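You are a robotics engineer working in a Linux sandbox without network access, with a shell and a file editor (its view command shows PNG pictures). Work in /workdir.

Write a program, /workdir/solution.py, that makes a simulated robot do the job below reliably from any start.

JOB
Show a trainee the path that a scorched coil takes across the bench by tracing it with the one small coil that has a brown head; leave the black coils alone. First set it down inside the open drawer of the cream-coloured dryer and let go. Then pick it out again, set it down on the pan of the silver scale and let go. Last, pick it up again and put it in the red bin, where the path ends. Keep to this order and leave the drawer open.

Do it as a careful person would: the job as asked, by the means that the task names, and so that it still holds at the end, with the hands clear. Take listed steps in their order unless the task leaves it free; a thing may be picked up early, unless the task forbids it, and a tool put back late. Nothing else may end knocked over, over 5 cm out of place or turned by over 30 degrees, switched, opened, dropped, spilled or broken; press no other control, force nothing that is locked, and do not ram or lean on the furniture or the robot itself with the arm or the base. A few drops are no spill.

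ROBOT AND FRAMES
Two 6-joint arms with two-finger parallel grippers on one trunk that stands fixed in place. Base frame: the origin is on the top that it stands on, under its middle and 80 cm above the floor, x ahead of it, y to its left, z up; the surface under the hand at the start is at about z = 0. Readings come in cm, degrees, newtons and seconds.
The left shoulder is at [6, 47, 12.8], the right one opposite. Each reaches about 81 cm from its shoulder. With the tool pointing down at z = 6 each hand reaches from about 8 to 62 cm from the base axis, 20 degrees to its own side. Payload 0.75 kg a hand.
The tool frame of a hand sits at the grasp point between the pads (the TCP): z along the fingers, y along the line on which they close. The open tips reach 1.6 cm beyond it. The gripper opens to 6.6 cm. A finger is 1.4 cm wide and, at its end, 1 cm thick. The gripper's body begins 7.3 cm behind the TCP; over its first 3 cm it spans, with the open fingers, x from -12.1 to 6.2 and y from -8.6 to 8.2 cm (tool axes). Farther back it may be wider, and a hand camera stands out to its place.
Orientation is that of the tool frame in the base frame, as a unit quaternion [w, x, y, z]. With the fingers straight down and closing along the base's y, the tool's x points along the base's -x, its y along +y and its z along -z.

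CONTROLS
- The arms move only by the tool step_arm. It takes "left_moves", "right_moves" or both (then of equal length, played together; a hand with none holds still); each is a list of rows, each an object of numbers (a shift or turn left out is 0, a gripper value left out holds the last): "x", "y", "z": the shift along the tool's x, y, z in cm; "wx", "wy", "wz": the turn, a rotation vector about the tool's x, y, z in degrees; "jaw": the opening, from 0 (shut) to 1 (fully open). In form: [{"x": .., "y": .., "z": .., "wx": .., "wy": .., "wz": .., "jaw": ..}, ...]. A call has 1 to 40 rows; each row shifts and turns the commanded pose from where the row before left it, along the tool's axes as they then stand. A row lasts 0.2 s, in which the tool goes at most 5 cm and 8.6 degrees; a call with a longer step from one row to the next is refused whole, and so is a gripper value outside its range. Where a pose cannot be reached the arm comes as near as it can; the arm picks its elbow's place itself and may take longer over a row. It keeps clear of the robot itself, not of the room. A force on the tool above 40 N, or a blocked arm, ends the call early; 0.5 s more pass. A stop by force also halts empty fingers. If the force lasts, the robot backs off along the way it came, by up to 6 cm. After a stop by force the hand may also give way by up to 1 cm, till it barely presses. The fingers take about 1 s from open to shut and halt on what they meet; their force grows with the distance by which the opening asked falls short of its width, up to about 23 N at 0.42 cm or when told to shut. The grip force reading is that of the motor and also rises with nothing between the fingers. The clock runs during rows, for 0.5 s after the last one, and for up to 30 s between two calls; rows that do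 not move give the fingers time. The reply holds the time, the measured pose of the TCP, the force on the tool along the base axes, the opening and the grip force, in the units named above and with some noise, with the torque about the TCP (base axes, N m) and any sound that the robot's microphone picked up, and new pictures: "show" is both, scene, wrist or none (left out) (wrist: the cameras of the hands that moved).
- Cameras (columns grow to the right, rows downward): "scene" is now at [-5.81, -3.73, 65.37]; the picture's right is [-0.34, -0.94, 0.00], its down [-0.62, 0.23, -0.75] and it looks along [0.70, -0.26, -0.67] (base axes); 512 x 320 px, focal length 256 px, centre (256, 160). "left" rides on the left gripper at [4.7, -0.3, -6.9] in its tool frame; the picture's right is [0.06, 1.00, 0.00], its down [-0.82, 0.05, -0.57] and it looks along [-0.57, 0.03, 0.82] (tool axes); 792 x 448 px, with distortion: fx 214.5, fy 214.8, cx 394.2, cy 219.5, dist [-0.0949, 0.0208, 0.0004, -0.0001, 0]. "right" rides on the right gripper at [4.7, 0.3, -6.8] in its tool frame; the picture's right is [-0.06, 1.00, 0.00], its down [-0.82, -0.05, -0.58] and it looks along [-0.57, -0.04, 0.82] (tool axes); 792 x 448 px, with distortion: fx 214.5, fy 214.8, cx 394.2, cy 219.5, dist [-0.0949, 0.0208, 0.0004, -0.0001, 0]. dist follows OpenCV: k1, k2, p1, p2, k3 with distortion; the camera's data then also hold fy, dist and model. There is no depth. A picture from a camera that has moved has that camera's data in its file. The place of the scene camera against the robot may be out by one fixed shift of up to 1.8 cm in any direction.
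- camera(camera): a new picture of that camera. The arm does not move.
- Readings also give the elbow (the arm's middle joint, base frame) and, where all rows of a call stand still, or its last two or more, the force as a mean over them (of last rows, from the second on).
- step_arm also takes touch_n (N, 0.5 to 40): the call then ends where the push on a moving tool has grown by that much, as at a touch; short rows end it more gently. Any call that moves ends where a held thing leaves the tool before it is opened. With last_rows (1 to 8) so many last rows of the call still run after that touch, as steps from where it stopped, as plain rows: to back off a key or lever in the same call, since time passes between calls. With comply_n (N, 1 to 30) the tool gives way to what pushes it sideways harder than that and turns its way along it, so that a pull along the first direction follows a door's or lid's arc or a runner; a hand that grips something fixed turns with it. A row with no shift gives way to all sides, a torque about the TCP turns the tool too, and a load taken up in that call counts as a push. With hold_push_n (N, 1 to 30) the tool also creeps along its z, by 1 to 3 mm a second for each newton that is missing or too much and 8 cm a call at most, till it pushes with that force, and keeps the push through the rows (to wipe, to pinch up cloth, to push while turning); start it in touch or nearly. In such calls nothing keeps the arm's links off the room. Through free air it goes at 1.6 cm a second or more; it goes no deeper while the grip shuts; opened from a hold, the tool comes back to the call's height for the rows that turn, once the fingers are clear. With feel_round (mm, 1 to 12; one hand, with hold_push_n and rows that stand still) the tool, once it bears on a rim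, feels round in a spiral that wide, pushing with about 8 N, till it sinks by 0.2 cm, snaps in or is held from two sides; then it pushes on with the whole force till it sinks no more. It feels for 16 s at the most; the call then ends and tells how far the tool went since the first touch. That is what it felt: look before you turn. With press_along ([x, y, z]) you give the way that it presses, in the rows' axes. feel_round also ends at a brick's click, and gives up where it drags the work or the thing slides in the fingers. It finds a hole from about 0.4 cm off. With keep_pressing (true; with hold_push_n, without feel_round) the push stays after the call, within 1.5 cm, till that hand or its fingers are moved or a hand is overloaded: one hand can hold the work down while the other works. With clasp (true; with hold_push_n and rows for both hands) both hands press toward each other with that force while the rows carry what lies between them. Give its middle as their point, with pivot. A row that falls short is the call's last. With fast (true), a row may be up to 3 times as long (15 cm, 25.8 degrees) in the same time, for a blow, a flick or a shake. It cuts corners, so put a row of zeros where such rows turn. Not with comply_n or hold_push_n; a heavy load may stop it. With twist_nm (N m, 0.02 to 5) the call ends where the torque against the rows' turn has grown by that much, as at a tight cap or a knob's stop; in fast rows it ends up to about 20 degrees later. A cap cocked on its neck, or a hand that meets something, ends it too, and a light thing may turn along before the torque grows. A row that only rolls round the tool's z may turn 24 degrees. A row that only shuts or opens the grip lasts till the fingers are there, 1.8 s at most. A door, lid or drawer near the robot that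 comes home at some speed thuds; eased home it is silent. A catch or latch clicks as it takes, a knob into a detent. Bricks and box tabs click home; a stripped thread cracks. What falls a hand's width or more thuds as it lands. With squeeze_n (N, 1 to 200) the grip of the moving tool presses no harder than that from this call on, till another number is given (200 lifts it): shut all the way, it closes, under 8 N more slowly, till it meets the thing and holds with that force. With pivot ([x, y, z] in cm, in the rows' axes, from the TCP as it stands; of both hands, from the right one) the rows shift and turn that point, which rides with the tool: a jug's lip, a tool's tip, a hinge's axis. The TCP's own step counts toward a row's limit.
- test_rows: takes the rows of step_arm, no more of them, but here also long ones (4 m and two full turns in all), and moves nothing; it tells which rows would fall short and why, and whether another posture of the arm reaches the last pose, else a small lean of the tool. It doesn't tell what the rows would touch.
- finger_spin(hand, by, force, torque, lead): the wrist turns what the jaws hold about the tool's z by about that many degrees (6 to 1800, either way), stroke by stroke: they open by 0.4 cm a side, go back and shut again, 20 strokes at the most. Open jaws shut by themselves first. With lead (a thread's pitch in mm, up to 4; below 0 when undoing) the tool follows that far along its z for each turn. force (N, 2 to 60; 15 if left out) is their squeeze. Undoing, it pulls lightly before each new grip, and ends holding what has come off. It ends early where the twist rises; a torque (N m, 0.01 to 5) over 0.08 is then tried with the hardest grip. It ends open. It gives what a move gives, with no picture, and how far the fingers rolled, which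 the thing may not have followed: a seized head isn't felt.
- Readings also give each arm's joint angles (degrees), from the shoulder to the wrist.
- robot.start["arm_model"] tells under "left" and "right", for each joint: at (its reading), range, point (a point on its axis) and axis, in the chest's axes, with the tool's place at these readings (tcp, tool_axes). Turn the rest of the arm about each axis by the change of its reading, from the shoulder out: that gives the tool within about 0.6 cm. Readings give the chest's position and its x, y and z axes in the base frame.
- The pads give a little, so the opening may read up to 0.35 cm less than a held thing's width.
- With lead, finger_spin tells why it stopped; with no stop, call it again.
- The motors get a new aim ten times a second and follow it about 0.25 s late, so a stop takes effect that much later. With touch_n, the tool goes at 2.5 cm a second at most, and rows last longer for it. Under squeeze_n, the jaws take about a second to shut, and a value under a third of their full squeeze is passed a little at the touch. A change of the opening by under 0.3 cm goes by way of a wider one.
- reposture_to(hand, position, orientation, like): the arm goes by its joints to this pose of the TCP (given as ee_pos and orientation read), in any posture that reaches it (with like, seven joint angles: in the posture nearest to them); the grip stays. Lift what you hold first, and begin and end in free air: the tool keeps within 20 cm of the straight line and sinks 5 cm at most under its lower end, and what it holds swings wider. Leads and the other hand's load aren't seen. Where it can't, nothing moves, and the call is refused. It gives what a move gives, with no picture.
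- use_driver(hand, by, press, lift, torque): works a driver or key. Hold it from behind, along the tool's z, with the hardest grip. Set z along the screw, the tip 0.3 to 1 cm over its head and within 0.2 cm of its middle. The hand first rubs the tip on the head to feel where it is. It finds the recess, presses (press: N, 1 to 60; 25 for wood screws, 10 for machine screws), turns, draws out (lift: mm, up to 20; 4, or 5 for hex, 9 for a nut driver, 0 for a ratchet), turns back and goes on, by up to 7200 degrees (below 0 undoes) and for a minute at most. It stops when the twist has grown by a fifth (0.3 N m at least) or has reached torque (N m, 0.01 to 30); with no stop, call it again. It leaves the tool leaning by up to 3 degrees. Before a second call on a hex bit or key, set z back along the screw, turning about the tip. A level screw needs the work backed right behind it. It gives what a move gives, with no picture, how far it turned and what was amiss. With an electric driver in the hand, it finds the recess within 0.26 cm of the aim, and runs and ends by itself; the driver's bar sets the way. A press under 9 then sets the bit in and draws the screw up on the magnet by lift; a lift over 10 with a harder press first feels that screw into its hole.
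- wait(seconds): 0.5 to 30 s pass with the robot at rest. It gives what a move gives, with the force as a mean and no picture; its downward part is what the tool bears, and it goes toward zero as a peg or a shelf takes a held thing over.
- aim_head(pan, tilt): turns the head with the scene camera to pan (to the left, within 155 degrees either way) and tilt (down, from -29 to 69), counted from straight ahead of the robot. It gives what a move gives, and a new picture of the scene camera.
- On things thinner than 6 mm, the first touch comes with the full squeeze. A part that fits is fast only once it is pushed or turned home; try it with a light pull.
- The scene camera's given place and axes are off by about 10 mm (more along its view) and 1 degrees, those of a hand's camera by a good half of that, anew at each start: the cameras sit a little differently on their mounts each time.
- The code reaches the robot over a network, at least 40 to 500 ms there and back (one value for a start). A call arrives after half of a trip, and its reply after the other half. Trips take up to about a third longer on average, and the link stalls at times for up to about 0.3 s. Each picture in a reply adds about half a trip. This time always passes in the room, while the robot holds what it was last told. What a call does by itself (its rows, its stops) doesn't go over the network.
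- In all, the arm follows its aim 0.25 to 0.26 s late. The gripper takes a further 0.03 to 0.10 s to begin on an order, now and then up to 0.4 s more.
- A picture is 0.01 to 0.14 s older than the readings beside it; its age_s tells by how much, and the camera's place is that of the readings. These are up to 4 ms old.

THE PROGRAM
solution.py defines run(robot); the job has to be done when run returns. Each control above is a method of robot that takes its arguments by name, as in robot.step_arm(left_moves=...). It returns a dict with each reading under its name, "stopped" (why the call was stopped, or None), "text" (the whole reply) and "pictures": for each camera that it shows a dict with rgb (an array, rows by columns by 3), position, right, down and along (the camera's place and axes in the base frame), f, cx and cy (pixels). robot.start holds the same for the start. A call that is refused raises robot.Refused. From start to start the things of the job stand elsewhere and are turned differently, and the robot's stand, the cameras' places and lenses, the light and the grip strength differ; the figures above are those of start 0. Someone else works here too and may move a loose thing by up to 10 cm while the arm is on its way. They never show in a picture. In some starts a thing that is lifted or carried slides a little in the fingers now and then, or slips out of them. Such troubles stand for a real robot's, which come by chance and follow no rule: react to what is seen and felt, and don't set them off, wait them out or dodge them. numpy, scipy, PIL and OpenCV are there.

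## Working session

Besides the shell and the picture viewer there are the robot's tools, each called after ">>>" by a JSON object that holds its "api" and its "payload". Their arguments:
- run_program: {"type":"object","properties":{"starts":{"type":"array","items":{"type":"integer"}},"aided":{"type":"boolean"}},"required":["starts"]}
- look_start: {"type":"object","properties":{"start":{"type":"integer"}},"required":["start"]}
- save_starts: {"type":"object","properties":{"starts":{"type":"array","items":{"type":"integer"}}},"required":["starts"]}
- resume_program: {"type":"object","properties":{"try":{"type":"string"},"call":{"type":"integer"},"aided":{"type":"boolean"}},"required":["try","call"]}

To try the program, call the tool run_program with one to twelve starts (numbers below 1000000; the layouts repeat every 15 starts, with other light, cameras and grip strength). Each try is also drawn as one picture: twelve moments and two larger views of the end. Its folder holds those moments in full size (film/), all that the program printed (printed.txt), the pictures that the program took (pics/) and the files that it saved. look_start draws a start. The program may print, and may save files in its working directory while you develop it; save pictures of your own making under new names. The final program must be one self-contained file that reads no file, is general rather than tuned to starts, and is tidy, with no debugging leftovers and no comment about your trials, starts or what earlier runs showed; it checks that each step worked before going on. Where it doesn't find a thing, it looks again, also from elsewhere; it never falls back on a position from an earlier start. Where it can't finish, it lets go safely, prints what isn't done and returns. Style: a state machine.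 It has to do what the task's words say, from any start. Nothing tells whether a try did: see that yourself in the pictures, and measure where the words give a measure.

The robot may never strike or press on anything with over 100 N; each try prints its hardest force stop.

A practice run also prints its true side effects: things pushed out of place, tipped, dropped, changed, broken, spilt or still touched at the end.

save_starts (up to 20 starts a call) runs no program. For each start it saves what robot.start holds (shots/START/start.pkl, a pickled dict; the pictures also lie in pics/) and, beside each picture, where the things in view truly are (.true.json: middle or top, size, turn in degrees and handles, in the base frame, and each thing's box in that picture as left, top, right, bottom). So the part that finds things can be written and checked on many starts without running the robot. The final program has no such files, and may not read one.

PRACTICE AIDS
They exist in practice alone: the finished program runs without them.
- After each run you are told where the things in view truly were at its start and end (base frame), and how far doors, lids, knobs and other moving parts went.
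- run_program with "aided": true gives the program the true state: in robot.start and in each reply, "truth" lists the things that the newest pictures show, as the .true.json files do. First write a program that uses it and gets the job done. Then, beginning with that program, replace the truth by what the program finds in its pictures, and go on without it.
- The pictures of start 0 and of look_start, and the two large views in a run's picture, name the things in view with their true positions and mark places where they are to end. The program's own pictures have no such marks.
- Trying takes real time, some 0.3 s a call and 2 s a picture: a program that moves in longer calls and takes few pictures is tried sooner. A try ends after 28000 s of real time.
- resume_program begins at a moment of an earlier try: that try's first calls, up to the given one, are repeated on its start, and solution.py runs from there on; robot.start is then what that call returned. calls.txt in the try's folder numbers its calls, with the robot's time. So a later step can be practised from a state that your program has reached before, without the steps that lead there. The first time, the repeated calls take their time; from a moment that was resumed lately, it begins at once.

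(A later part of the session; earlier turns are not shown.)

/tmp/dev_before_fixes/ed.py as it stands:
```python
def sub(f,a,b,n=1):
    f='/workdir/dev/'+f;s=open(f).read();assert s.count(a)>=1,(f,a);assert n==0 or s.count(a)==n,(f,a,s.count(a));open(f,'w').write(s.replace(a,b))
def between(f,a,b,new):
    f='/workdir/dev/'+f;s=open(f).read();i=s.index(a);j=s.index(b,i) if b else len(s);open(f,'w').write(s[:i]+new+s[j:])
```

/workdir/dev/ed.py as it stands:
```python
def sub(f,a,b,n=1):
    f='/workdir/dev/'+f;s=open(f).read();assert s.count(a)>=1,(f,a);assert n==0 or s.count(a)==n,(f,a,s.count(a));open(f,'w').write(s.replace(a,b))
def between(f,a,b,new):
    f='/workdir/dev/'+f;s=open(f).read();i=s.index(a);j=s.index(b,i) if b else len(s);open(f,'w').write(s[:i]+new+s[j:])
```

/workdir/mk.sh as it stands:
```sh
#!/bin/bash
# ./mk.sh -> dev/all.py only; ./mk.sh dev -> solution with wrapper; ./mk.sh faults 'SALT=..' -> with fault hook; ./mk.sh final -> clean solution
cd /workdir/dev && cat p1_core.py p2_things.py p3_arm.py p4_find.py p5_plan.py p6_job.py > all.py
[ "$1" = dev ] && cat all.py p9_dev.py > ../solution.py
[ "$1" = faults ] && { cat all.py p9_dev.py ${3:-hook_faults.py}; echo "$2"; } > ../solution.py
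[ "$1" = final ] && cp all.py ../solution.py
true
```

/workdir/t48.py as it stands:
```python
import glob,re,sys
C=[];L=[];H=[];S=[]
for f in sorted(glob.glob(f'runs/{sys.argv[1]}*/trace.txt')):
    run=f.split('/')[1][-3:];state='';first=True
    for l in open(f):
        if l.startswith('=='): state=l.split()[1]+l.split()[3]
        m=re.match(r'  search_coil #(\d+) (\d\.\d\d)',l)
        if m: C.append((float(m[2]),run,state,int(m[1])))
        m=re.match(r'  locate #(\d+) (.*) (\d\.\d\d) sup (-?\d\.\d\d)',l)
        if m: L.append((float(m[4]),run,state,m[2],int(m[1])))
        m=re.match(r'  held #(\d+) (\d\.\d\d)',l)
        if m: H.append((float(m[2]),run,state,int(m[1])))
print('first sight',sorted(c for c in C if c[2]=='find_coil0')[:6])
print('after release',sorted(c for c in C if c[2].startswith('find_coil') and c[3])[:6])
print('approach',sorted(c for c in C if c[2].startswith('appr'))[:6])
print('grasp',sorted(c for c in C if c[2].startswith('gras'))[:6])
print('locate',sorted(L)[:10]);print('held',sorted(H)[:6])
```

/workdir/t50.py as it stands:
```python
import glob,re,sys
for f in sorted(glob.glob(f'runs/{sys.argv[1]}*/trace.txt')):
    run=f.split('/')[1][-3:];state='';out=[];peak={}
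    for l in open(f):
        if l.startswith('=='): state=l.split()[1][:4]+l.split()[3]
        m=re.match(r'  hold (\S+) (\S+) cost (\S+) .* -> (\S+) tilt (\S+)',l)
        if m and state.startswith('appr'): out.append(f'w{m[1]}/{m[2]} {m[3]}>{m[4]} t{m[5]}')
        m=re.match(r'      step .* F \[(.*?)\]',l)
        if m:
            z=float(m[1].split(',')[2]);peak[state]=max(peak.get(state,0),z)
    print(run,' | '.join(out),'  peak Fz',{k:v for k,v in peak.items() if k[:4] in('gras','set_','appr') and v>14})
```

>>> {"api": "run_program", "payload": {"starts": [166,167,177,178,179,192,181,170]}}

```text
start 166: the program ran to its end; ended at 324 s after 142 calls; force stops 0; side effects: none; picture: runs/020_start166/film.png
truly, at the start (base frame, cm): coil part middle [1.7, -31.0, 3.4], turned 66.0 degrees; dryer drawer tray top [35.0, -49.0, 3.0], turned -90.0 degrees; parts scale pan top [33.5, -25.5, 1.8], turned -90.0 degrees; reject bin middle [22.7, -7.5, 2.5], turned 58.0 degrees; coil part middle [38.4, 48.8, 14.2], turned -92.0 degrees; coil part middle [47.2, 48.6, 14.2], turned -91.0 degrees; coil part middle [47.1, 42.5, 14.2], turned -91.0 degrees; coil part middle [47.3, 54.7, 14.2], turned -91.0 degrees; coil part middle [29.5, 42.9, 14.2], turned -91.0 degrees; coil part middle [38.2, 36.6, 14.2], turned -91.0 degrees; coil part middle [29.7, 55.0, 14.2], turned -91.0 degrees; coil part middle [47.0, 36.5, 14.2], turned -91.0 degrees; rework tray middle [45.0, 48.5, 6.0], turned -91.0 degrees; coil part middle [38.7, 61.0, 14.2], turned -91.0 degrees; coil part middle [29.8, 61.2, 14.2], turned -90.0 degrees; dryer heat switch middle [48.0, -49.0, 15.6], turned to 0.0 degrees (shut 0.0, open 90.0)
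truly, at the end (base frame, cm): coil part middle [22.7, -7.3, 3.8], turned -30.0 degrees; dryer drawer tray top [35.0, -49.0, 3.0], turned -90.0 degrees; parts scale pan top [33.5, -25.5, 1.8], turned -90.0 degrees; reject bin middle [22.7, -7.5, 2.5], turned 58.0 degrees; coil part middle [38.4, 48.8, 14.2], turned -92.0 degrees; coil part middle [47.2, 48.6, 14.2], turned -91.0 degrees; coil part middle [47.1, 42.5, 14.2], turned -91.0 degrees; coil part middle [47.3, 54.7, 14.2], turned -91.0 degrees; coil part middle [38.2, 36.6, 14.2], turned -91.0 degrees; coil part middle [29.5, 42.9, 14.2], turned -91.0 degrees; coil part middle [29.7, 55.0, 14.2], turned -91.0 degrees; coil part middle [47.0, 36.5, 14.2], turned -91.0 degrees; rework tray middle [45.0, 48.5, 6.0], turned -91.0 degrees; coil part middle [38.7, 61.0, 14.2], turned -91.0 degrees; coil part middle [29.8, 61.2, 14.2], turned -90.0 degrees; dryer heat switch middle [48.0, -49.0, 15.6], turned to 0.0 degrees (shut 0.0, open 90.0)
truly, parts that move: dryer heat switch turns from 0 (shut) to 90 (open) degrees: 0 at the start, 0 to 0 on the way, 0 at the end; parts scale tare button slides from 0 (shut) to 2 (open) mm: -0 at the start, -0 to -0 on the way, -0 at the end; dryer power switch turns from 0 (shut) to 90 (open) degrees: 0 at the start, 0 to 0 on the way, 0 at the end; dryer start button slides from 0 (shut) to 4 (open) mm: -0 at the start, -0 to -0 on the way, -0 at the end; dryer drawer slides from 0 (shut) to 160 (open) mm: 160 at the start, 159.6 to 160 on the way, 159.6 at the end; press lever turns from 0 (shut) to 65 (open) degrees: -0 at the start, -0 to -0 on the way, -0 at the end
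The coil is in its place at the dryer's drawer
The coil is in its place at the scale
The coil is in its place at the red bin
The path is traced
clea surv find chec appr gras carr set_ find chec appr gras carr set_ find chec appr gras carr set_ find chec fini | 323.5 s, real 562

start 167: the program ran to its end; ended at 327 s after 132 calls; force stops 0; side effects: none; picture: runs/020_start167/film.png
truly, at the start (base frame, cm): coil part middle [0.8, -31.4, 3.4], turned 79.0 degrees; dryer drawer tray top [35.0, -49.0, 3.0], turned -90.0 degrees; parts scale pan top [38.6, -25.5, 1.8], turned -90.0 degrees; reject bin middle [13.8, -12.3, 2.5], turned -120.0 degrees; coil part middle [38.4, 48.8, 14.2], turned -92.0 degrees; dryer power switch middle [48.0, -40.5, 15.6], turned to 0.0 degrees (shut 0.0, open 90.0); coil part middle [47.2, 48.6, 14.2], turned -91.0 degrees; coil part middle [47.1, 42.5, 14.2], turned -91.0 degrees; dryer heat switch middle [48.0, -49.0, 15.6], turned to 0.0 degrees (shut 0.0, open 90.0); coil part middle [47.3, 54.7, 14.2], turned -91.0 degrees; coil part middle [29.5, 42.9, 14.2], turned -91.0 degrees; coil part middle [38.2, 36.6, 14.2], turned -91.0 degrees; coil part middle [29.7, 55.0, 14.2], turned -91.0 degrees; coil part middle [38.7, 61.0, 14.2], turned -91.0 degrees; coil part middle [47.0, 36.5, 14.2], turned -91.0 degrees; coil part middle [47.4, 60.9, 14.2], turned -91.0 degrees
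truly, at the end (base frame, cm): coil part middle [13.8, -11.8, 3.8], turned -14.0 degrees; dryer drawer tray top [35.0, -49.0, 3.0], turned -90.0 degrees; parts scale pan top [38.6, -25.5, 1.8], turned -90.0 degrees; reject bin middle [13.8, -12.3, 2.5], turned -120.0 degrees; coil part middle [38.4, 48.8, 14.2], turned -92.0 degrees; coil part middle [47.2, 48.6, 14.2], turned -91.0 degrees; coil part middle [47.1, 42.5, 14.2], turned -91.0 degrees; coil part middle [47.3, 54.7, 14.2], turned -91.0 degrees; coil part middle [29.5, 42.9, 14.2], turned -91.0 degrees; coil part middle [38.2, 36.6, 14.2], turned -91.0 degrees; coil part middle [29.7, 55.0, 14.2], turned -91.0 degrees; coil part middle [38.7, 61.0, 14.2], turned -91.0 degrees; coil part middle [47.0, 36.5, 14.2], turned -91.0 degrees; coil part middle [47.4, 60.9, 14.2], turned -91.0 degrees; coil part middle [29.8, 61.2, 14.2], turned -90.0 degrees; rework tray middle [45.0, 48.5, 6.0], turned -91.0 degrees
truly, parts that move: dryer power switch turns from 0 (shut) to 90 (open) degrees: 0 at the start, 0 to 0 on the way, 0 at the end; dryer heat switch turns from 0 (shut) to 90 (open) degrees: 0 at the start, 0 to 0 on the way, 0 at the end; dryer drawer slides from 0 (shut) to 160 (open) mm: 160 at the start, 159.1 to 160 on the way, 160 at the end; dryer start button slides from 0 (shut) to 4 (open) mm: -0 at the start, -0 to -0 on the way, -0 at the end; parts scale tare button slides from 0 (shut) to 2 (open) mm: -0 at the start, -0 to -0 on the way, -0 at the end
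The coil is in its place at the dryer's drawer
The coil is in its place at the scale
The coil is in its place at the red bin
The path is traced
clea surv find chec appr gras carr set_ find chec appr gras carr set_ find chec appr gras carr set_ find chec fini | 326.5 s, real 554

start 177: the program ran to its end; ended at 318 s after 135 calls; force stops 0; side effects: none; picture: runs/020_start177/film.png
truly, at the start (base frame, cm): coil part middle [9.4, -31.5, 3.4], turned -117.0 degrees; dryer drawer tray top [35.0, -49.0, 3.0], turned -90.0 degrees; parts scale pan top [27.1, -25.5, 1.8], turned -90.0 degrees; reject bin middle [15.1, 4.6, 2.5], turned 160.0 degrees; coil part middle [38.4, 48.8, 14.2], turned -92.0 degrees; coil part middle [47.2, 48.6, 14.2], turned -91.0 degrees; coil part middle [47.1, 42.5, 14.2], turned -91.0 degrees; coil part middle [47.3, 54.7, 14.2], turned -91.0 degrees; coil part middle [29.5, 42.9, 14.2], turned -91.0 degrees; coil part middle [38.2, 36.6, 14.2], turned -91.0 degrees; coil part middle [29.7, 55.0, 14.2], turned -91.0 degrees; coil part middle [38.7, 61.0, 14.2], turned -91.0 degrees; rework tray middle [45.0, 48.5, 6.0], turned -91.0 degrees; coil part middle [47.0, 36.5, 14.2], turned -91.0 degrees; coil part middle [47.4, 60.9, 14.2], turned -91.0 degrees; coil part middle [29.8, 61.2, 14.2], turned -90.0 degrees
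truly, at the end (base frame, cm): coil part middle [15.0, 4.7, 3.8], turned -155.0 degrees; dryer drawer tray top [35.0, -49.0, 3.0], turned -90.0 degrees; parts scale pan top [27.1, -25.5, 1.8], turned -90.0 degrees; reject bin middle [15.1, 4.6, 2.5], turned 160.0 degrees; coil part middle [38.4, 48.8, 14.2], turned -92.0 degrees; coil part middle [47.2, 48.6, 14.2], turned -91.0 degrees; coil part middle [47.1, 42.5, 14.2], turned -91.0 degrees; coil part middle [47.3, 54.7, 14.2], turned -91.0 degrees; coil part middle [29.5, 42.9, 14.2], turned -91.0 degrees; coil part middle [38.2, 36.6, 14.2], turned -91.0 degrees; coil part middle [29.7, 55.0, 14.2], turned -91.0 degrees; coil part middle [38.7, 61.0, 14.2], turned -91.0 degrees; rework tray middle [45.0, 48.5, 6.0], turned -91.0 degrees; coil part middle [47.0, 36.5, 14.2], turned -91.0 degrees; coil part middle [47.4, 60.9, 14.2], turned -91.0 degrees; coil part middle [29.8, 61.2, 14.2], turned -90.0 degrees
truly, parts that move: parts scale tare button slides from 0 (shut) to 2 (open) mm: -0 at the start, -0 to -0 on the way, -0 at the end; dryer start button slides from 0 (shut) to 4 (open) mm: -0 at the start, -0 to -0 on the way, -0 at the end; dryer heat switch turns from 0 (shut) to 90 (open) degrees: 0 at the start, 0 to 0 on the way, 0 at the end; dryer drawer slides from 0 (shut) to 160 (open) mm: 160 at the start, 160 to 160 on the way, 160 at the end
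The coil is in its place at the dryer's drawer
The coil is in its place at the scale
The coil is in its place at the red bin
The path is traced
clea surv find chec appr gras carr set_ find chec appr gras carr set_ find chec appr gras carr set_ find chec fini | 317.6 s, real 537

start 178: the program ran to its end; ended at 309 s after 136 calls; force stops 0; side effects: none; picture: runs/020_start178/film.png
truly, at the start (base frame, cm): coil part middle [11.2, -30.0, 3.4], turned 166.0 degrees; dryer drawer tray top [35.0, -49.0, 3.0], turned -90.0 degrees; parts scale pan top [31.7, -25.5, 1.8], turned -90.0 degrees; reject bin middle [23.9, -6.6, 2.5], turned 3.0 degrees; coil part middle [38.4, 48.8, 14.2], turned -92.0 degrees; coil part middle [47.2, 48.6, 14.2], turned -91.0 degrees; coil part middle [47.1, 42.6, 14.2], turned -91.0 degrees; coil part middle [47.3, 54.7, 14.2], turned -91.0 degrees; coil part middle [38.2, 36.6, 14.2], turned -91.0 degrees; coil part middle [29.5, 42.9, 14.2], turned -91.0 degrees; coil part middle [29.7, 55.1, 14.2], turned -91.0 degrees; coil part middle [47.0, 36.5, 14.2], turned -91.0 degrees; rework tray middle [45.0, 48.5, 6.0], turned -91.0 degrees; coil part middle [38.6, 61.0, 14.2], turned -91.0 degrees; coil part middle [47.4, 60.9, 14.2], turned -91.0 degrees; coil part middle [29.8, 61.2, 14.2], turned -90.0 degrees
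truly, at the end (base frame, cm): coil part middle [24.4, -6.5, 3.8], turned 122.0 degrees; dryer drawer tray top [35.1, -49.0, 3.0], turned -90.0 degrees; parts scale pan top [31.7, -25.5, 1.8], turned -90.0 degrees; reject bin middle [23.9, -6.6, 2.5], turned 3.0 degrees; coil part middle [38.4, 48.8, 14.2], turned -92.0 degrees; coil part middle [47.2, 48.6, 14.2], turned -91.0 degrees; coil part middle [47.1, 42.6, 14.2], turned -91.0 degrees; coil part middle [47.3, 54.7, 14.2], turned -91.0 degrees; coil part middle [38.2, 36.6, 14.2], turned -91.0 degrees; coil part middle [29.5, 42.9, 14.2], turned -91.0 degrees; coil part middle [29.7, 55.1, 14.2], turned -91.0 degrees; coil part middle [47.0, 36.5, 14.2], turned -91.0 degrees; rework tray middle [45.0, 48.5, 6.0], turned -91.0 degrees; coil part middle [38.6, 61.0, 14.2], turned -91.0 degrees; coil part middle [47.4, 60.9, 14.2], turned -91.0 degrees; coil part middle [29.8, 61.2, 14.2], turned -90.0 degrees
truly, parts that move: parts scale tare button slides from 0 (shut) to 2 (open) mm: -0 at the start, -0 to -0 on the way, -0 at the end; dryer heat switch turns from 0 (shut) to 90 (open) degrees: 0 at the start, 0 to 0 on the way, 0 at the end; dryer power switch turns from 0 (shut) to 90 (open) degrees: 0 at the start, 0 to 0 on the way, 0 at the end; dryer drawer slides from 0 (shut) to 160 (open) mm: 160 at the start, 159.2 to 160 on the way, 159.2 at the end
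The coil is in its place at the dryer's drawer
The coil is in its place at the scale
The coil is in its place at the red bin
The path is traced
clea surv find chec appr gras carr set_ find chec appr gras carr set_ find chec appr gras carr set_ find chec fini | 308.5 s, real 555

start 179: the simulator could not run this start; take another

start 192: the program ran to its end; ended at 311 s after 136 calls; force stops 0; side effects: none; picture: runs/020_start192/film.png
truly, at the start (base frame, cm): coil part middle [9.4, -31.5, 3.4], turned -117.0 degrees; dryer drawer tray top [35.0, -49.0, 3.0], turned -90.0 degrees; parts scale pan top [27.1, -25.5, 1.8], turned -90.0 degrees; reject bin middle [15.1, 4.6, 2.5], turned 160.0 degrees; coil part middle [38.4, 48.8, 14.2], turned -92.0 degrees; coil part middle [47.2, 48.6, 14.2], turned -91.0 degrees; coil part middle [47.1, 42.5, 14.2], turned -91.0 degrees; dryer heat switch middle [48.0, -49.0, 15.6], turned to 0.0 degrees (shut 0.0, open 90.0); dryer power switch middle [48.0, -40.5, 15.6], turned to 0.0 degrees (shut 0.0, open 90.0); coil part middle [47.3, 54.7, 14.2], turned -91.0 degrees; coil part middle [29.5, 42.9, 14.2], turned -91.0 degrees; coil part middle [38.2, 36.6, 14.2], turned -91.0 degrees; coil part middle [29.7, 55.0, 14.2], turned -91.0 degrees; coil part middle [38.7, 61.0, 14.2], turned -91.0 degrees; coil part middle [47.0, 36.5, 14.2], turned -91.0 degrees; rework tray middle [45.0, 48.5, 6.0], turned -91.0 degrees
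truly, at the end (base frame, cm): coil part middle [15.2, 4.8, 3.8], turned -155.0 degrees; dryer drawer tray top [35.1, -49.0, 3.0], turned -90.0 degrees; parts scale pan top [27.1, -25.5, 1.8], turned -90.0 degrees; reject bin middle [15.1, 4.6, 2.5], turned 160.0 degrees; coil part middle [38.4, 48.8, 14.2], turned -92.0 degrees; coil part middle [47.2, 48.6, 14.2], turned -91.0 degrees; coil part middle [47.1, 42.5, 14.2], turned -91.0 degrees; coil part middle [47.3, 54.7, 14.2], turned -91.0 degrees; coil part middle [29.5, 42.9, 14.2], turned -91.0 degrees; coil part middle [38.2, 36.6, 14.2], turned -91.0 degrees; coil part middle [29.7, 55.0, 14.2], turned -91.0 degrees; coil part middle [38.7, 61.0, 14.2], turned -91.0 degrees; coil part middle [47.0, 36.5, 14.2], turned -91.0 degrees; coil part middle [47.4, 60.9, 14.2], turned -91.0 degrees; rework tray middle [45.0, 48.5, 6.0], turned -91.0 degrees; coil part middle [29.8, 61.2, 14.2], turned -90.0 degrees
truly, parts that move: dryer heat switch turns from 0 (shut) to 90 (open) degrees: 0 at the start, 0 to 0 on the way, 0 at the end; dryer power switch turns from 0 (shut) to 90 (open) degrees: 0 at the start, 0 to 0 on the way, 0 at the end; parts scale tare button slides from 0 (shut) to 2 (open) mm: -0 at the start, -0 to -0 on the way, -0 at the end; dryer drawer slides from 0 (shut) to 160 (open) mm: 160 at the start, 159.3 to 160 on the way, 159.3 at the end; dryer start button slides from 0 (shut) to 4 (open) mm: -0 at the start, -0 to -0 on the way, -0 at the end
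The coil is in its place at the dryer's drawer
The coil is in its place at the scale
The coil is in its place at the red bin
The path is traced
clea surv find chec appr gras carr set_ find chec appr gras carr set_ find chec appr gras carr set_ find chec fini | 311.2 s, real 550

start 181: the program ran to its end; ended at 340 s after 138 calls; force stops 0; side effects: none; picture: runs/020_start181/film.png
truly, at the start (base frame, cm): coil part middle [1.7, -31.0, 3.4], turned 66.0 degrees; dryer drawer tray top [35.0, -49.0, 3.0], turned -90.0 degrees; parts scale pan top [33.5, -25.5, 1.8], turned -90.0 degrees; reject bin middle [22.7, -7.5, 2.5], turned 58.0 degrees; coil part middle [29.5, 42.9, 14.2], turned -91.0 degrees; coil part middle [29.7, 55.0, 14.2], turned -91.0 degrees; coil part middle [38.4, 48.8, 14.2], turned -92.0 degrees; dryer heat switch middle [48.0, -49.0, 15.6], turned to 0.0 degrees (shut 0.0, open 90.0); coil part middle [29.8, 61.2, 14.2], turned -90.0 degrees; coil part middle [38.2, 36.6, 14.2], turned -91.0 degrees; dryer power switch middle [48.0, -40.5, 15.6], turned to 0.0 degrees (shut 0.0, open 90.0); coil part middle [38.7, 61.0, 14.2], turned -91.0 degrees; dryer start button middle [48.0, -57.5, 14.6], slid to -0.0 (shut 0.0, open 0.4); coil part middle [47.2, 48.6, 14.2], turned -91.0 degrees; coil part middle [47.1, 42.5, 14.2], turned -91.0 degrees; coil part middle [47.3, 54.7, 14.2], turned -91.0 degrees
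truly, at the end (base frame, cm): coil part middle [22.9, -7.3, 3.8], turned -33.0 degrees; dryer drawer tray top [35.2, -49.0, 3.0], turned -90.0 degrees; parts scale pan top [33.5, -25.5, 1.8], turned -90.0 degrees; reject bin middle [22.7, -7.5, 2.5], turned 58.0 degrees; coil part middle [29.5, 42.9, 14.2], turned -91.0 degrees; coil part middle [29.7, 55.0, 14.2], turned -91.0 degrees; coil part middle [38.4, 48.8, 14.2], turned -92.0 degrees; coil part middle [29.8, 61.2, 14.2], turned -90.0 degrees; coil part middle [38.2, 36.6, 14.2], turned -91.0 degrees; coil part middle [38.7, 61.0, 14.2], turned -91.0 degrees; coil part middle [47.2, 48.6, 14.2], turned -91.0 degrees; coil part middle [47.1, 42.5, 14.2], turned -91.0 degrees; coil part middle [47.3, 54.7, 14.2], turned -91.0 degrees; dryer heat switch middle [48.0, -49.0, 15.6], turned to 0.0 degrees (shut 0.0, open 90.0); coil part middle [47.0, 36.5, 14.2], turned -91.0 degrees; dryer power switch middle [48.0, -40.5, 15.6], turned to 0.0 degrees (shut 0.0, open 90.0)
truly, parts that move: dryer heat switch turns from 0 (shut) to 90 (open) degrees: 0 at the start, 0 to 0 on the way, 0 at the end; dryer power switch turns from 0 (shut) to 90 (open) degrees: 0 at the start, 0 to 0 on the way, 0 at the end; dryer start button slides from 0 (shut) to 4 (open) mm: -0 at the start, -0 to -0 on the way, -0 at the end; tenth test probe slides from 0 (shut) to 6 (open) mm: -0 at the start, -0 to -0 on the way, -0 at the end; dryer drawer slides from 0 (shut) to 160 (open) mm: 160 at the start, 157.7 to 160 on the way, 157.8 at the end; parts scale tare button slides from 0 (shut) to 2 (open) mm: -0 at the start, -0 to -0 on the way, -0 at the end; press lever turns from 0 (shut) to 65 (open) degrees: -0 at the start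, -0 to -0 on the way, -0 at the end; press ram slides from 0 (shut) to 31 (open) mm: -0 at the start, -0 to -0 on the way, -0 at the end
The coil is in its place at the dryer's drawer
The coil is in its place at the scale
The coil is in its place at the red bin
The path is traced
clea surv find chec appr gras carr set_ find chec appr gras carr set_ find chec appr gras carr set_ find chec fini | 340.1 s, real 566

start 170: the program ran to its end; ended at 326 s after 134 calls; force stops 0; side effects: none; picture: runs/020_start170/film.png
truly, at the start (base frame, cm): coil part middle [21.5, -35.3, 3.4], turned 46.0 degrees; dryer drawer tray top [35.0, -54.0, 3.0], turned -90.0 degrees; parts scale pan top [41.8, -20.7, 1.8], turned -90.0 degrees; reject bin middle [19.7, -0.9, 2.5], turned -83.0 degrees; coil part middle [38.4, 43.8, 14.2], turned -92.0 degrees; coil part middle [47.3, 49.7, 14.2], turned -91.0 degrees; coil part middle [38.6, 56.0, 14.2], turned -91.0 degrees; coil part middle [47.2, 43.6, 14.2], turned -91.0 degrees; coil part middle [29.7, 50.1, 14.2], turned -91.0 degrees; coil part middle [47.4, 55.9, 14.2], turned -91.0 degrees; coil part middle [47.1, 37.6, 14.2], turned -91.0 degrees; coil part middle [29.8, 56.2, 14.2], turned -90.0 degrees; rework tray middle [45.0, 43.5, 6.0], turned -91.0 degrees; coil part middle [29.5, 37.9, 14.2], turned -91.0 degrees; coil part middle [38.2, 31.6, 14.2], turned -91.0 degrees; coil part middle [47.0, 31.5, 14.2], turned -91.0 degrees
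truly, at the end (base frame, cm): coil part middle [20.1, -0.4, 3.8], turned 172.0 degrees; dryer drawer tray top [35.2, -54.0, 3.0], turned -90.0 degrees; parts scale pan top [41.8, -20.7, 1.8], turned -90.0 degrees; reject bin middle [19.7, -0.9, 2.5], turned -83.0 degrees; coil part middle [38.4, 43.8, 14.2], turned -92.0 degrees; coil part middle [47.3, 49.7, 14.2], turned -91.0 degrees; coil part middle [38.6, 56.0, 14.2], turned -91.0 degrees; coil part middle [47.2, 43.6, 14.2], turned -91.0 degrees; coil part middle [29.7, 50.1, 14.2], turned -91.0 degrees; coil part middle [47.4, 55.9, 14.2], turned -91.0 degrees; coil part middle [47.1, 37.6, 14.2], turned -91.0 degrees; coil part middle [29.8, 56.2, 14.2], turned -90.0 degrees; rework tray middle [45.0, 43.5, 6.0], turned -91.0 degrees; coil part middle [29.5, 37.9, 14.2], turned -91.0 degrees; coil part middle [38.2, 31.6, 14.2], turned -91.0 degrees; coil part middle [47.0, 31.5, 14.2], turned -91.0 degrees
truly, parts that move: parts scale tare button slides from 0 (shut) to 2 (open) mm: -0 at the start, -0 to -0 on the way, -0 at the end; dryer drawer slides from 0 (shut) to 160 (open) mm: 160 at the start, 158.4 to 160 on the way, 158.4 at the end; dryer heat switch turns from 0 (shut) to 90 (open) degrees: 0 at the start, 0 to 0 on the way, 0 at the end; dryer power switch turns from 0 (shut) to 90 (open) degrees: 0 at the start, 0 to 0 on the way, 0 at the end; press lever turns from 0 (shut) to 65 (open) degrees: -0 at the start, -0 to -0 on the way, -0 at the end; press ram slides from 0 (shut) to 31 (open) mm: -0 at the start, -0 to -0 on the way, -0 at the end
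The coil is in its place at the dryer's drawer
The coil is in its place at the scale
The coil is in its place at the red bin
The path is traced
clea surv find chec appr gras carr set_ find chec appr gras carr set_ find chec appr gras carr set_ find chec fini | 325.8 s, real 562
```

```bash
cd /workdir && python t50.py 020; python t48.py 020 | tail -30; grep -n -A16 "== grasp leg 0" runs/020_start177/trace.txt | cut -c1-150; ./mk.sh final; python - <<'E'
import ast,re,collections
s=open('/workdir/solution.py').read();t=ast.parse(s)
print('lines',s.count('\n'),'max len',max(map(len,s.splitlines())))
defs=[]
for n in ast.walk(t):
    if isinstance(n,(ast.FunctionDef,ast.ClassDef)): defs.append(n.name)
    if isinstance(n,(ast.Import,ast.ImportFrom)): defs+=[(a.asname or a.name) for a in n.names]
    if isinstance(n,ast.Name) and isinstance(n.ctx,ast.Store): defs.append(n.id)
    if isinstance(n,ast.Attribute) and isinstance(n.ctx,ast.Store): defs.append(n.attr)
    if isinstance(n,ast.arg): defs.append(n.arg)
loads=collections.Counter([n.id for n in ast.walk(t) if isinstance(n,ast.Name) and isinstance(n.ctx,ast.Load)]+[n.attr for n in ast.walk(t) if isinstance(n,ast.Attribute) and isinstance(n.ctx,ast.Load)])
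print('never loaded',sorted({d for d in defs if not loads[d]}))
for f in ast.walk(t):
    if isinstance(f,ast.FunctionDef):
        st={n.id for n in ast.walk(f) if isinstance(n,ast.Name) and isinstance(n.ctx,ast.Store)}|{a.arg for a in f.args.args}
        ld={n.id for n in ast.walk(f) if isinstance(n,ast.Name) and isinstance(n.ctx,ast.Load)}
        u=st-ld-{'_','self'}
        if u: print(f.name,u)
print(re.findall(r'open\(|truth|pickle|start \d|trial',s))
E
```

```text
166 w0.6/3.8 2.2>0.9 t0 | w0.6/3.8 0.5>0.0 t0 | w0.6/3.8 0.0>0.0 t0   peak Fz {'set_0': 14.7}
167 w0.6/3.8 1.1>0.5 t0 | w0.6/3.8 0.3>0.0 t0 | w0.6/3.8 0.0>0.0 t0   peak Fz {'set_0': 16.1}
170 w0.6/3.8 1.0>0.2 t0 | w0.6/3.8 0.1>0.0 t0 | w0.6/3.8 0.0>0.0 t0   peak Fz {'set_0': 14.1}
177 w1.8/5.0 3.8>1.3 t0 | w0.6/3.8 0.2>0.0 t0 | w0.6/3.8 0.0>0.5 t0   peak Fz {}
178 w0.6/3.8 0.4>0.2 t0 | w0.6/3.8 0.0>0.0 t0 | w0.6/3.8 0.0>0.3 t0   peak Fz {}
181 w0.6/3.8 1.8>0.8 t0 | w0.6/3.8 0.3>0.0 t0 | w0.6/3.8 0.0>0.0 t0   peak Fz {'set_0': 20.5}
192 w1.8/5.0 3.7>1.3 t0 | w0.6/3.8 0.2>0.0 t0 | w0.6/3.8 0.0>0.5 t0   peak Fz {'set_0': 15.9}
first sight [(0.46, '166', 'find_coil0', 9), (0.46, '167', 'find_coil0', 0), (0.49, '170', 'find_coil0', 0), (0.49, '177', 'find_coil0', 0), (0.49, '192', 'find_coil0', 0), (0.51, '181', 'find_coil0', 0)]
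after release [(0.46, '166', 'find_coil0', 9), (0.54, '170', 'find_coil1', 19), (0.56, '178', 'find_coil2', 29), (0.56, '181', 'find_coil0', 9), (0.56, '192', 'find_coil0', 9), (0.57, '167', 'find_coil1', 19)]
approach [(0.0, '192', 'approach0', 3), (0.43, '192', 'approach0', 1), (0.45, '177', 'approach0', 2), (0.45, '192', 'approach0', 2), (0.46, '177', 'approach0', 3), (0.47, '177', 'approach0', 1)]
grasp [(0.45, '192', 'grasp0', 4), (0.47, '177', 'grasp0', 4), (0.52, '170', 'grasp0', 4), (0.53, '166', 'grasp0', 4), (0.55, '181', 'grasp2', 24), (0.56, '181', 'grasp0', 4)]
locate [(0.42, '170', 'carry1', 'scale', 16), (0.45, '170', 'set_down1', 'scale', 18), (0.47, '178', 'set_down1', 'scale', 18), (0.5, '170', 'check1', 'scale', 20), (0.5, '178', 'carry0', "dryer's drawer", 6), (0.51, '178', 'set_down0', "dryer's drawer", 8), (0.51, '192', 'set_down1', 'scale', 18), (0.52, '167', 'carry1', 'scale', 16), (0.52, '192', 'check0', "dryer's drawer", 10), (0.53, '166', 'carry0', "dryer's drawer", 6)]
held [(0.25, '178', 'carry0', 5), (0.29, '167', 'carry0', 5), (0.29, '181', 'carry0', 5), (0.3, '192', 'carry0', 5), (0.31, '166', 'carry0', 5), (0.31, '166', 'set_down0', 7)]
35:== grasp leg 0 t 53.5 call 13 stance [ 79.   15.2   8.2 -14.1   1.9  15. ] op 5.02 
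36-      step n=2 t 56.6 at [8.79, -32.1, 7.66] err [0.29, 0.24, 0.3] rot [ 0.3 -1.1  0.4] F [-0.6, 1.5, 7.3] op 5.02  
37-      step n=4 t 58.0 at [8.82, -32.19, 7.46] err [0.32, 0.15, 0.3] rot [ 0.3 -1.1  0.4] F [-2.2, 1.1, 6.6] op 5.02  
38-      step n=4 t 59.4 at [8.81, -32.15, 7.26] err [0.31, 0.19, 0.3] rot [ 0.3 -1.1  0.4] F [-0.3, 1.9, 7.4] op 5.02  
39-      step n=4 t 60.8 at [8.83, -32.13, 7.06] err [0.33, 0.21, 0.3] rot [ 0.3 -1.1  0.3] F [-1.0, 0.0, 7.3] op 5.02  
40-      step n=4 t 62.2 at [8.79, -32.2, 6.77] err [0.29, 0.14, 0.21] rot [ 0.2 -1.   0.1] F [-1.0, -0.7, 6.7] op 5.02  
41-      step n=4 t 63.6 at [8.81, -32.1, 6.56] err [0.31, 0.24, 0.2] rot [ 0.2 -1.   0.1] F [-0.9, 0.3, 7.0] op 5.02  
42-      step n=4 t 65.0 at [8.83, -32.06, 6.44] err [0.33, 0.28, 0.28] rot [ 0.4 -1.1  0.1] F [-0.5, 1.2, 6.7] op 5.02  
43-      step n=4 t 66.3 at [8.83, -32.03, 6.24] err [0.33, 0.31, 0.28] rot [ 0.3 -1.1  0.1] F [-0.1, 1.5, 8.0] op 5.02  
44-      step n=4 t 67.7 at [8.82, -32.14, 6.05] err [0.32, 0.2, 0.29] rot [ 0.3 -1.1  0.1] F [0.9, 1.5, 7.8] op 5.02  
45-      step n=1 t 68.5 at [8.81, -32.16, 6.03] err [0.31, 0.18, 0.27] rot [ 0.2 -1.   0.1] F [1.1, 0.6, 6.7] op 5.02  
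46-  search_coil #4 0.47 [  8.7 -32.4   4.8] yaw -116 tilt 1 [  9.6 -30.6   2.8]  
47-      step n=2 t 73.3 at [8.77, -32.15, 5.95] err [0.27, 0.19, 0.19] rot [ 0.5 -0.9  0.1] F [0.0, 1.6, 4.6] op 1.6  
48-      step n=11 t 76.1 at [8.62, -32.5, 11.31] err [0.12, -0.16, -0.45] rot [-1.  -0.4  0.1] F [2.0, 0.3, -8.8] op 1.6  
49-== carry leg 0 t 76.1 call 25 stance [ 79.8  14.7  11.3 -15.7   2.9  15.8] op 1.6 
50-  vantage [-23.2  34.9  21.8 -52.1  23.9  18.6] on [ 35.3 -50.1   4. ]
51-      step n=5 t 78.4 at [8.71, -32.35, 21.27] err [0.09, 0.15, -0.5] rot [-1.  -0.2 -0.1] F [1.2, 0.7, -8.2] op 1.6  
lines 1396 max len 114
never loaded ['_', '__getitem__', '__init__', '__matmul__']
['trial', 'trial', 'trial', 'trial']
```

View /workdir/runs/020_start177/film.png

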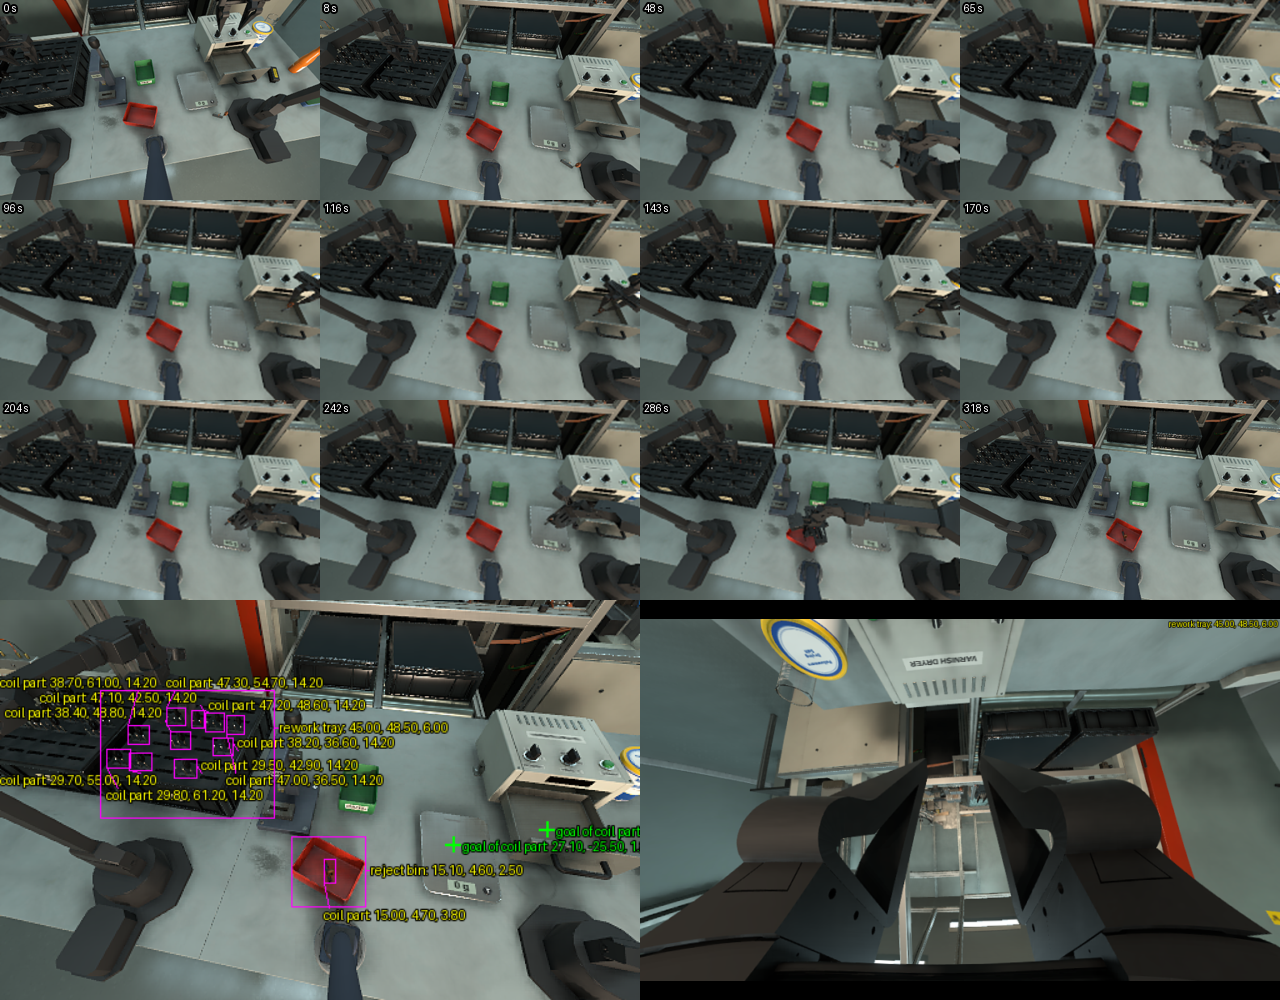

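```bash
cd /workdir && sed -n 17,36p runs/020_start192/trace.txt | cut -c1-190; python dev/ev.py 020_start192 0 1 2 3 4 5; ls -t pics | head -2; grep -n "def tile" -A8 dev/util.py
```

```text
  hold 1.8 5.0 cost 4.0 [ 82.7  14.1   6.3 -19.7   6.7  18.8] -> 1.6 tilt 0 [ -1.   25.4   9.3 -76.7  19.5   4.6]
  vantage [ 75.5  22.   17.2 -12.4   4.3  19.5] on [  8.5 -31.6   2.6]
      step n=19 t 28.8 at [11.81, -25.54, 17.36] err [0.29, 0.13, 0.19] rot [ 0.2 -1.  -0.3] F [2.3, 0.8, 5.3] op 6.58  
      step n=1 t 29.5 at [11.79, -25.55, 17.35] err [0.27, 0.12, 0.18] rot [ 0.2 -1.  -0.3] F [1.6, 0.2, 3.8] op 6.58  
  search_coil #0 0.49 [  9.  -32.6   4.9] yaw -118 tilt 2 [  9.9 -30.8   3. ]  
== check leg 0 t 29.5 call 6 stance [ 74.9  22.2  17.4 -12.3   3.4  19.1] op 6.58 
== approach leg 0 t 29.5 call 6 stance [ 74.9  22.2  17.4 -12.3   3.4  19.1] op 6.58 
  hold 1.8 5.0 cost 3.7 [ 78.1  14.9   6.3 -16.3   4.2  14.4] -> 1.3 tilt 0 [ -0.9  27.5   9.3 -76.7  14.6   3.4]
      step n=2 t 36.2 at [11.75, -25.61, 17.25] err [0.23, 0.06, 0.08] rot [-0.2 -0.9 -0.1] F [2.1, -0.3, 1.5] op 5.0  
      step n=4 t 38.0 at [9.32, -32.18, 12.28] err [0.26, 0.22, -0.13] rot [-1.2 -0.4 -0.2] F [3.8, 10.6, 3.7] op 5.0  
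      step n=1 t 38.8 at [9.31, -32.23, 12.27] err [0.25, 0.17, -0.14] rot [-1.  -0.5 -0.2] F [3.3, 11.0, 1.9] op 5.0  
  search_coil #1 0.43 [  8.8 -32.5   5. ] yaw -117 tilt 1 [  9.7 -30.8   3. ]  
      step n=5 t 42.7 at [9.05, -32.37, 10.08] err [0.4, 0.05, 0.21] rot [ 0.3 -0.8 -0.2] F [1.7, 0.7, 7.3] op 5.0  
      step n=2 t 43.7 at [8.82, -32.41, 9.63] err [0.32, -0.11, 0.1] rot [ 0.2 -0.9 -0.2] F [1.1, -2.3, 4.6] op 5.0  
      step n=1 t 44.5 at [8.82, -32.41, 9.61] err [0.32, -0.11, 0.08] rot [ 0.2 -0.9 -0.2] F [0.8, -1.5, 5.4] op 5.0  
  search_coil #2 0.45 [  8.7 -32.4   4.4] yaw -117 tilt 2 [  9.6 -30.7   2.4]  
      step n=4 t 48.1 at [8.87, -32.06, 7.76] err [0.33, 0.03, 0.19] rot [ 0.1 -0.6  0. ] F [2.2, 0.0, 6.7] op 5.0  
      step n=1 t 48.8 at [8.87, -32.08, 7.73] err [0.33, 0.01, 0.16] rot [ 0.1 -0.6  0. ] F [1.7, 0.7, 6.5] op 5.0  
  search_coil #3 0.00    
== grasp leg 0 t 48.8 call 14 stance [ 79.1  15.2   7.7 -16.1   3.2  16. ] op 5.0 
m1.png
m2.png
29:def tile(ims,n,name):
30-    h=max(i.shape[0] for i in ims);w=max(i.shape[1] for i in ims)
31-    ims=[cv2.copyMakeBorder(i,0,h-i.shape[0],0,w-i.shape[1],0) for i in ims]
32-    while len(ims)%n: ims.append(ims[0]*0)
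33-    cv2.imwrite(f'/workdir/pics/{name}.png',np.vstack([np.hstack(ims[i:i+n]) for i in range(0,len(ims),n)]))
```

View /workdir/pics/m1.png

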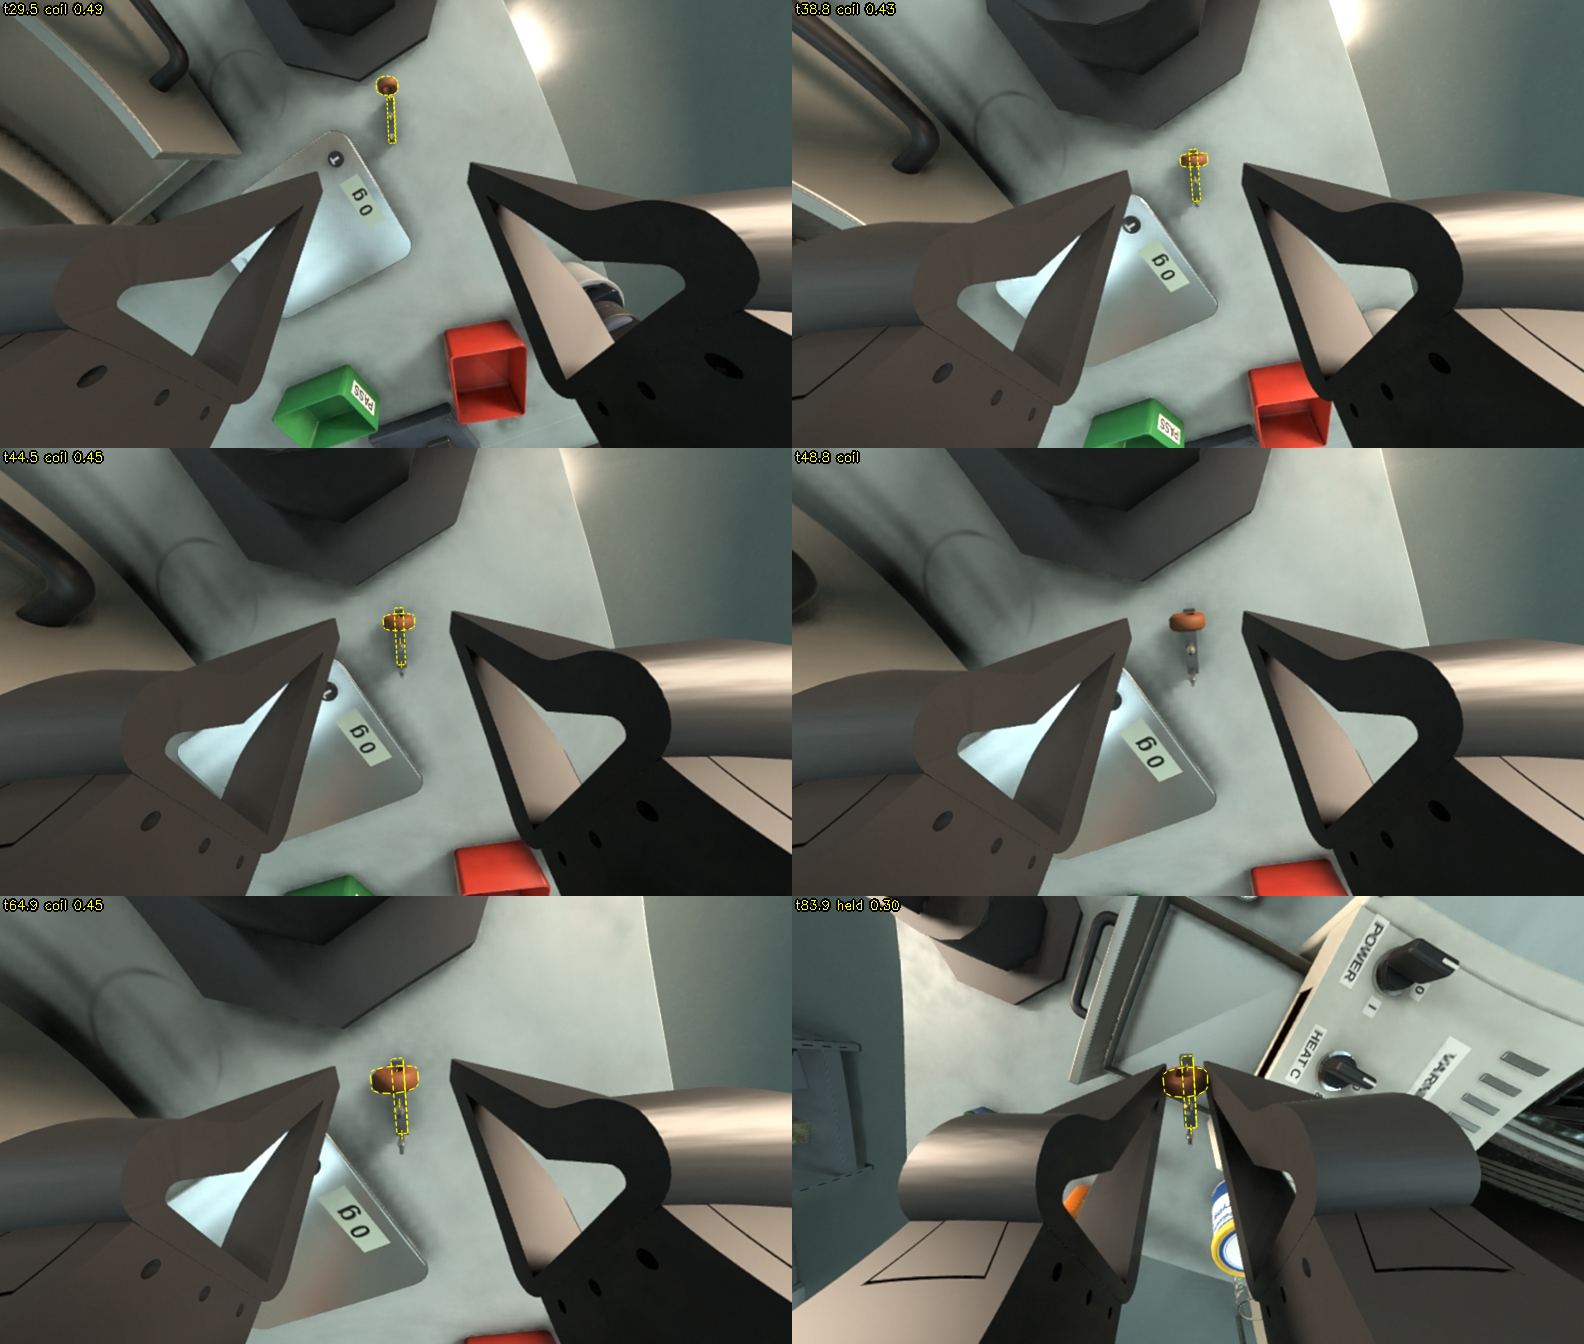

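```bash
cd /workdir && PYTHONPATH=dev python - <<'E'
from ed import *
sub('p1_core.py','trials','candidates',0)
E
./mk.sh final; python -c "
import solution; print('ok')"; awk 'length>120' solution.py; tail -3 solution.py; md5sum solution.py; cp solution.py dev/final_v1.py; python -c "
import random
random.seed(5)
print([random.randrange(100,60000)*15+l for l in range(14)])
print([random.randrange(100,60000)*15+l for l in range(14)])"
```

```text
ok

def run(robot):
    Job(robot).run()
f3b4c30a846703f5f366212c15fbea16  solution.py
[613830, 252601, 730697, 353943, 783199, 680240, 828741, 728842, 642473, 522549, 30010, 827606, 459237, 764308]
[246315, 639466, 52472, 887118, 155689, 112790, 366981, 462607, 855218, 243894, 375805, 536036, 101742, 565708]
```

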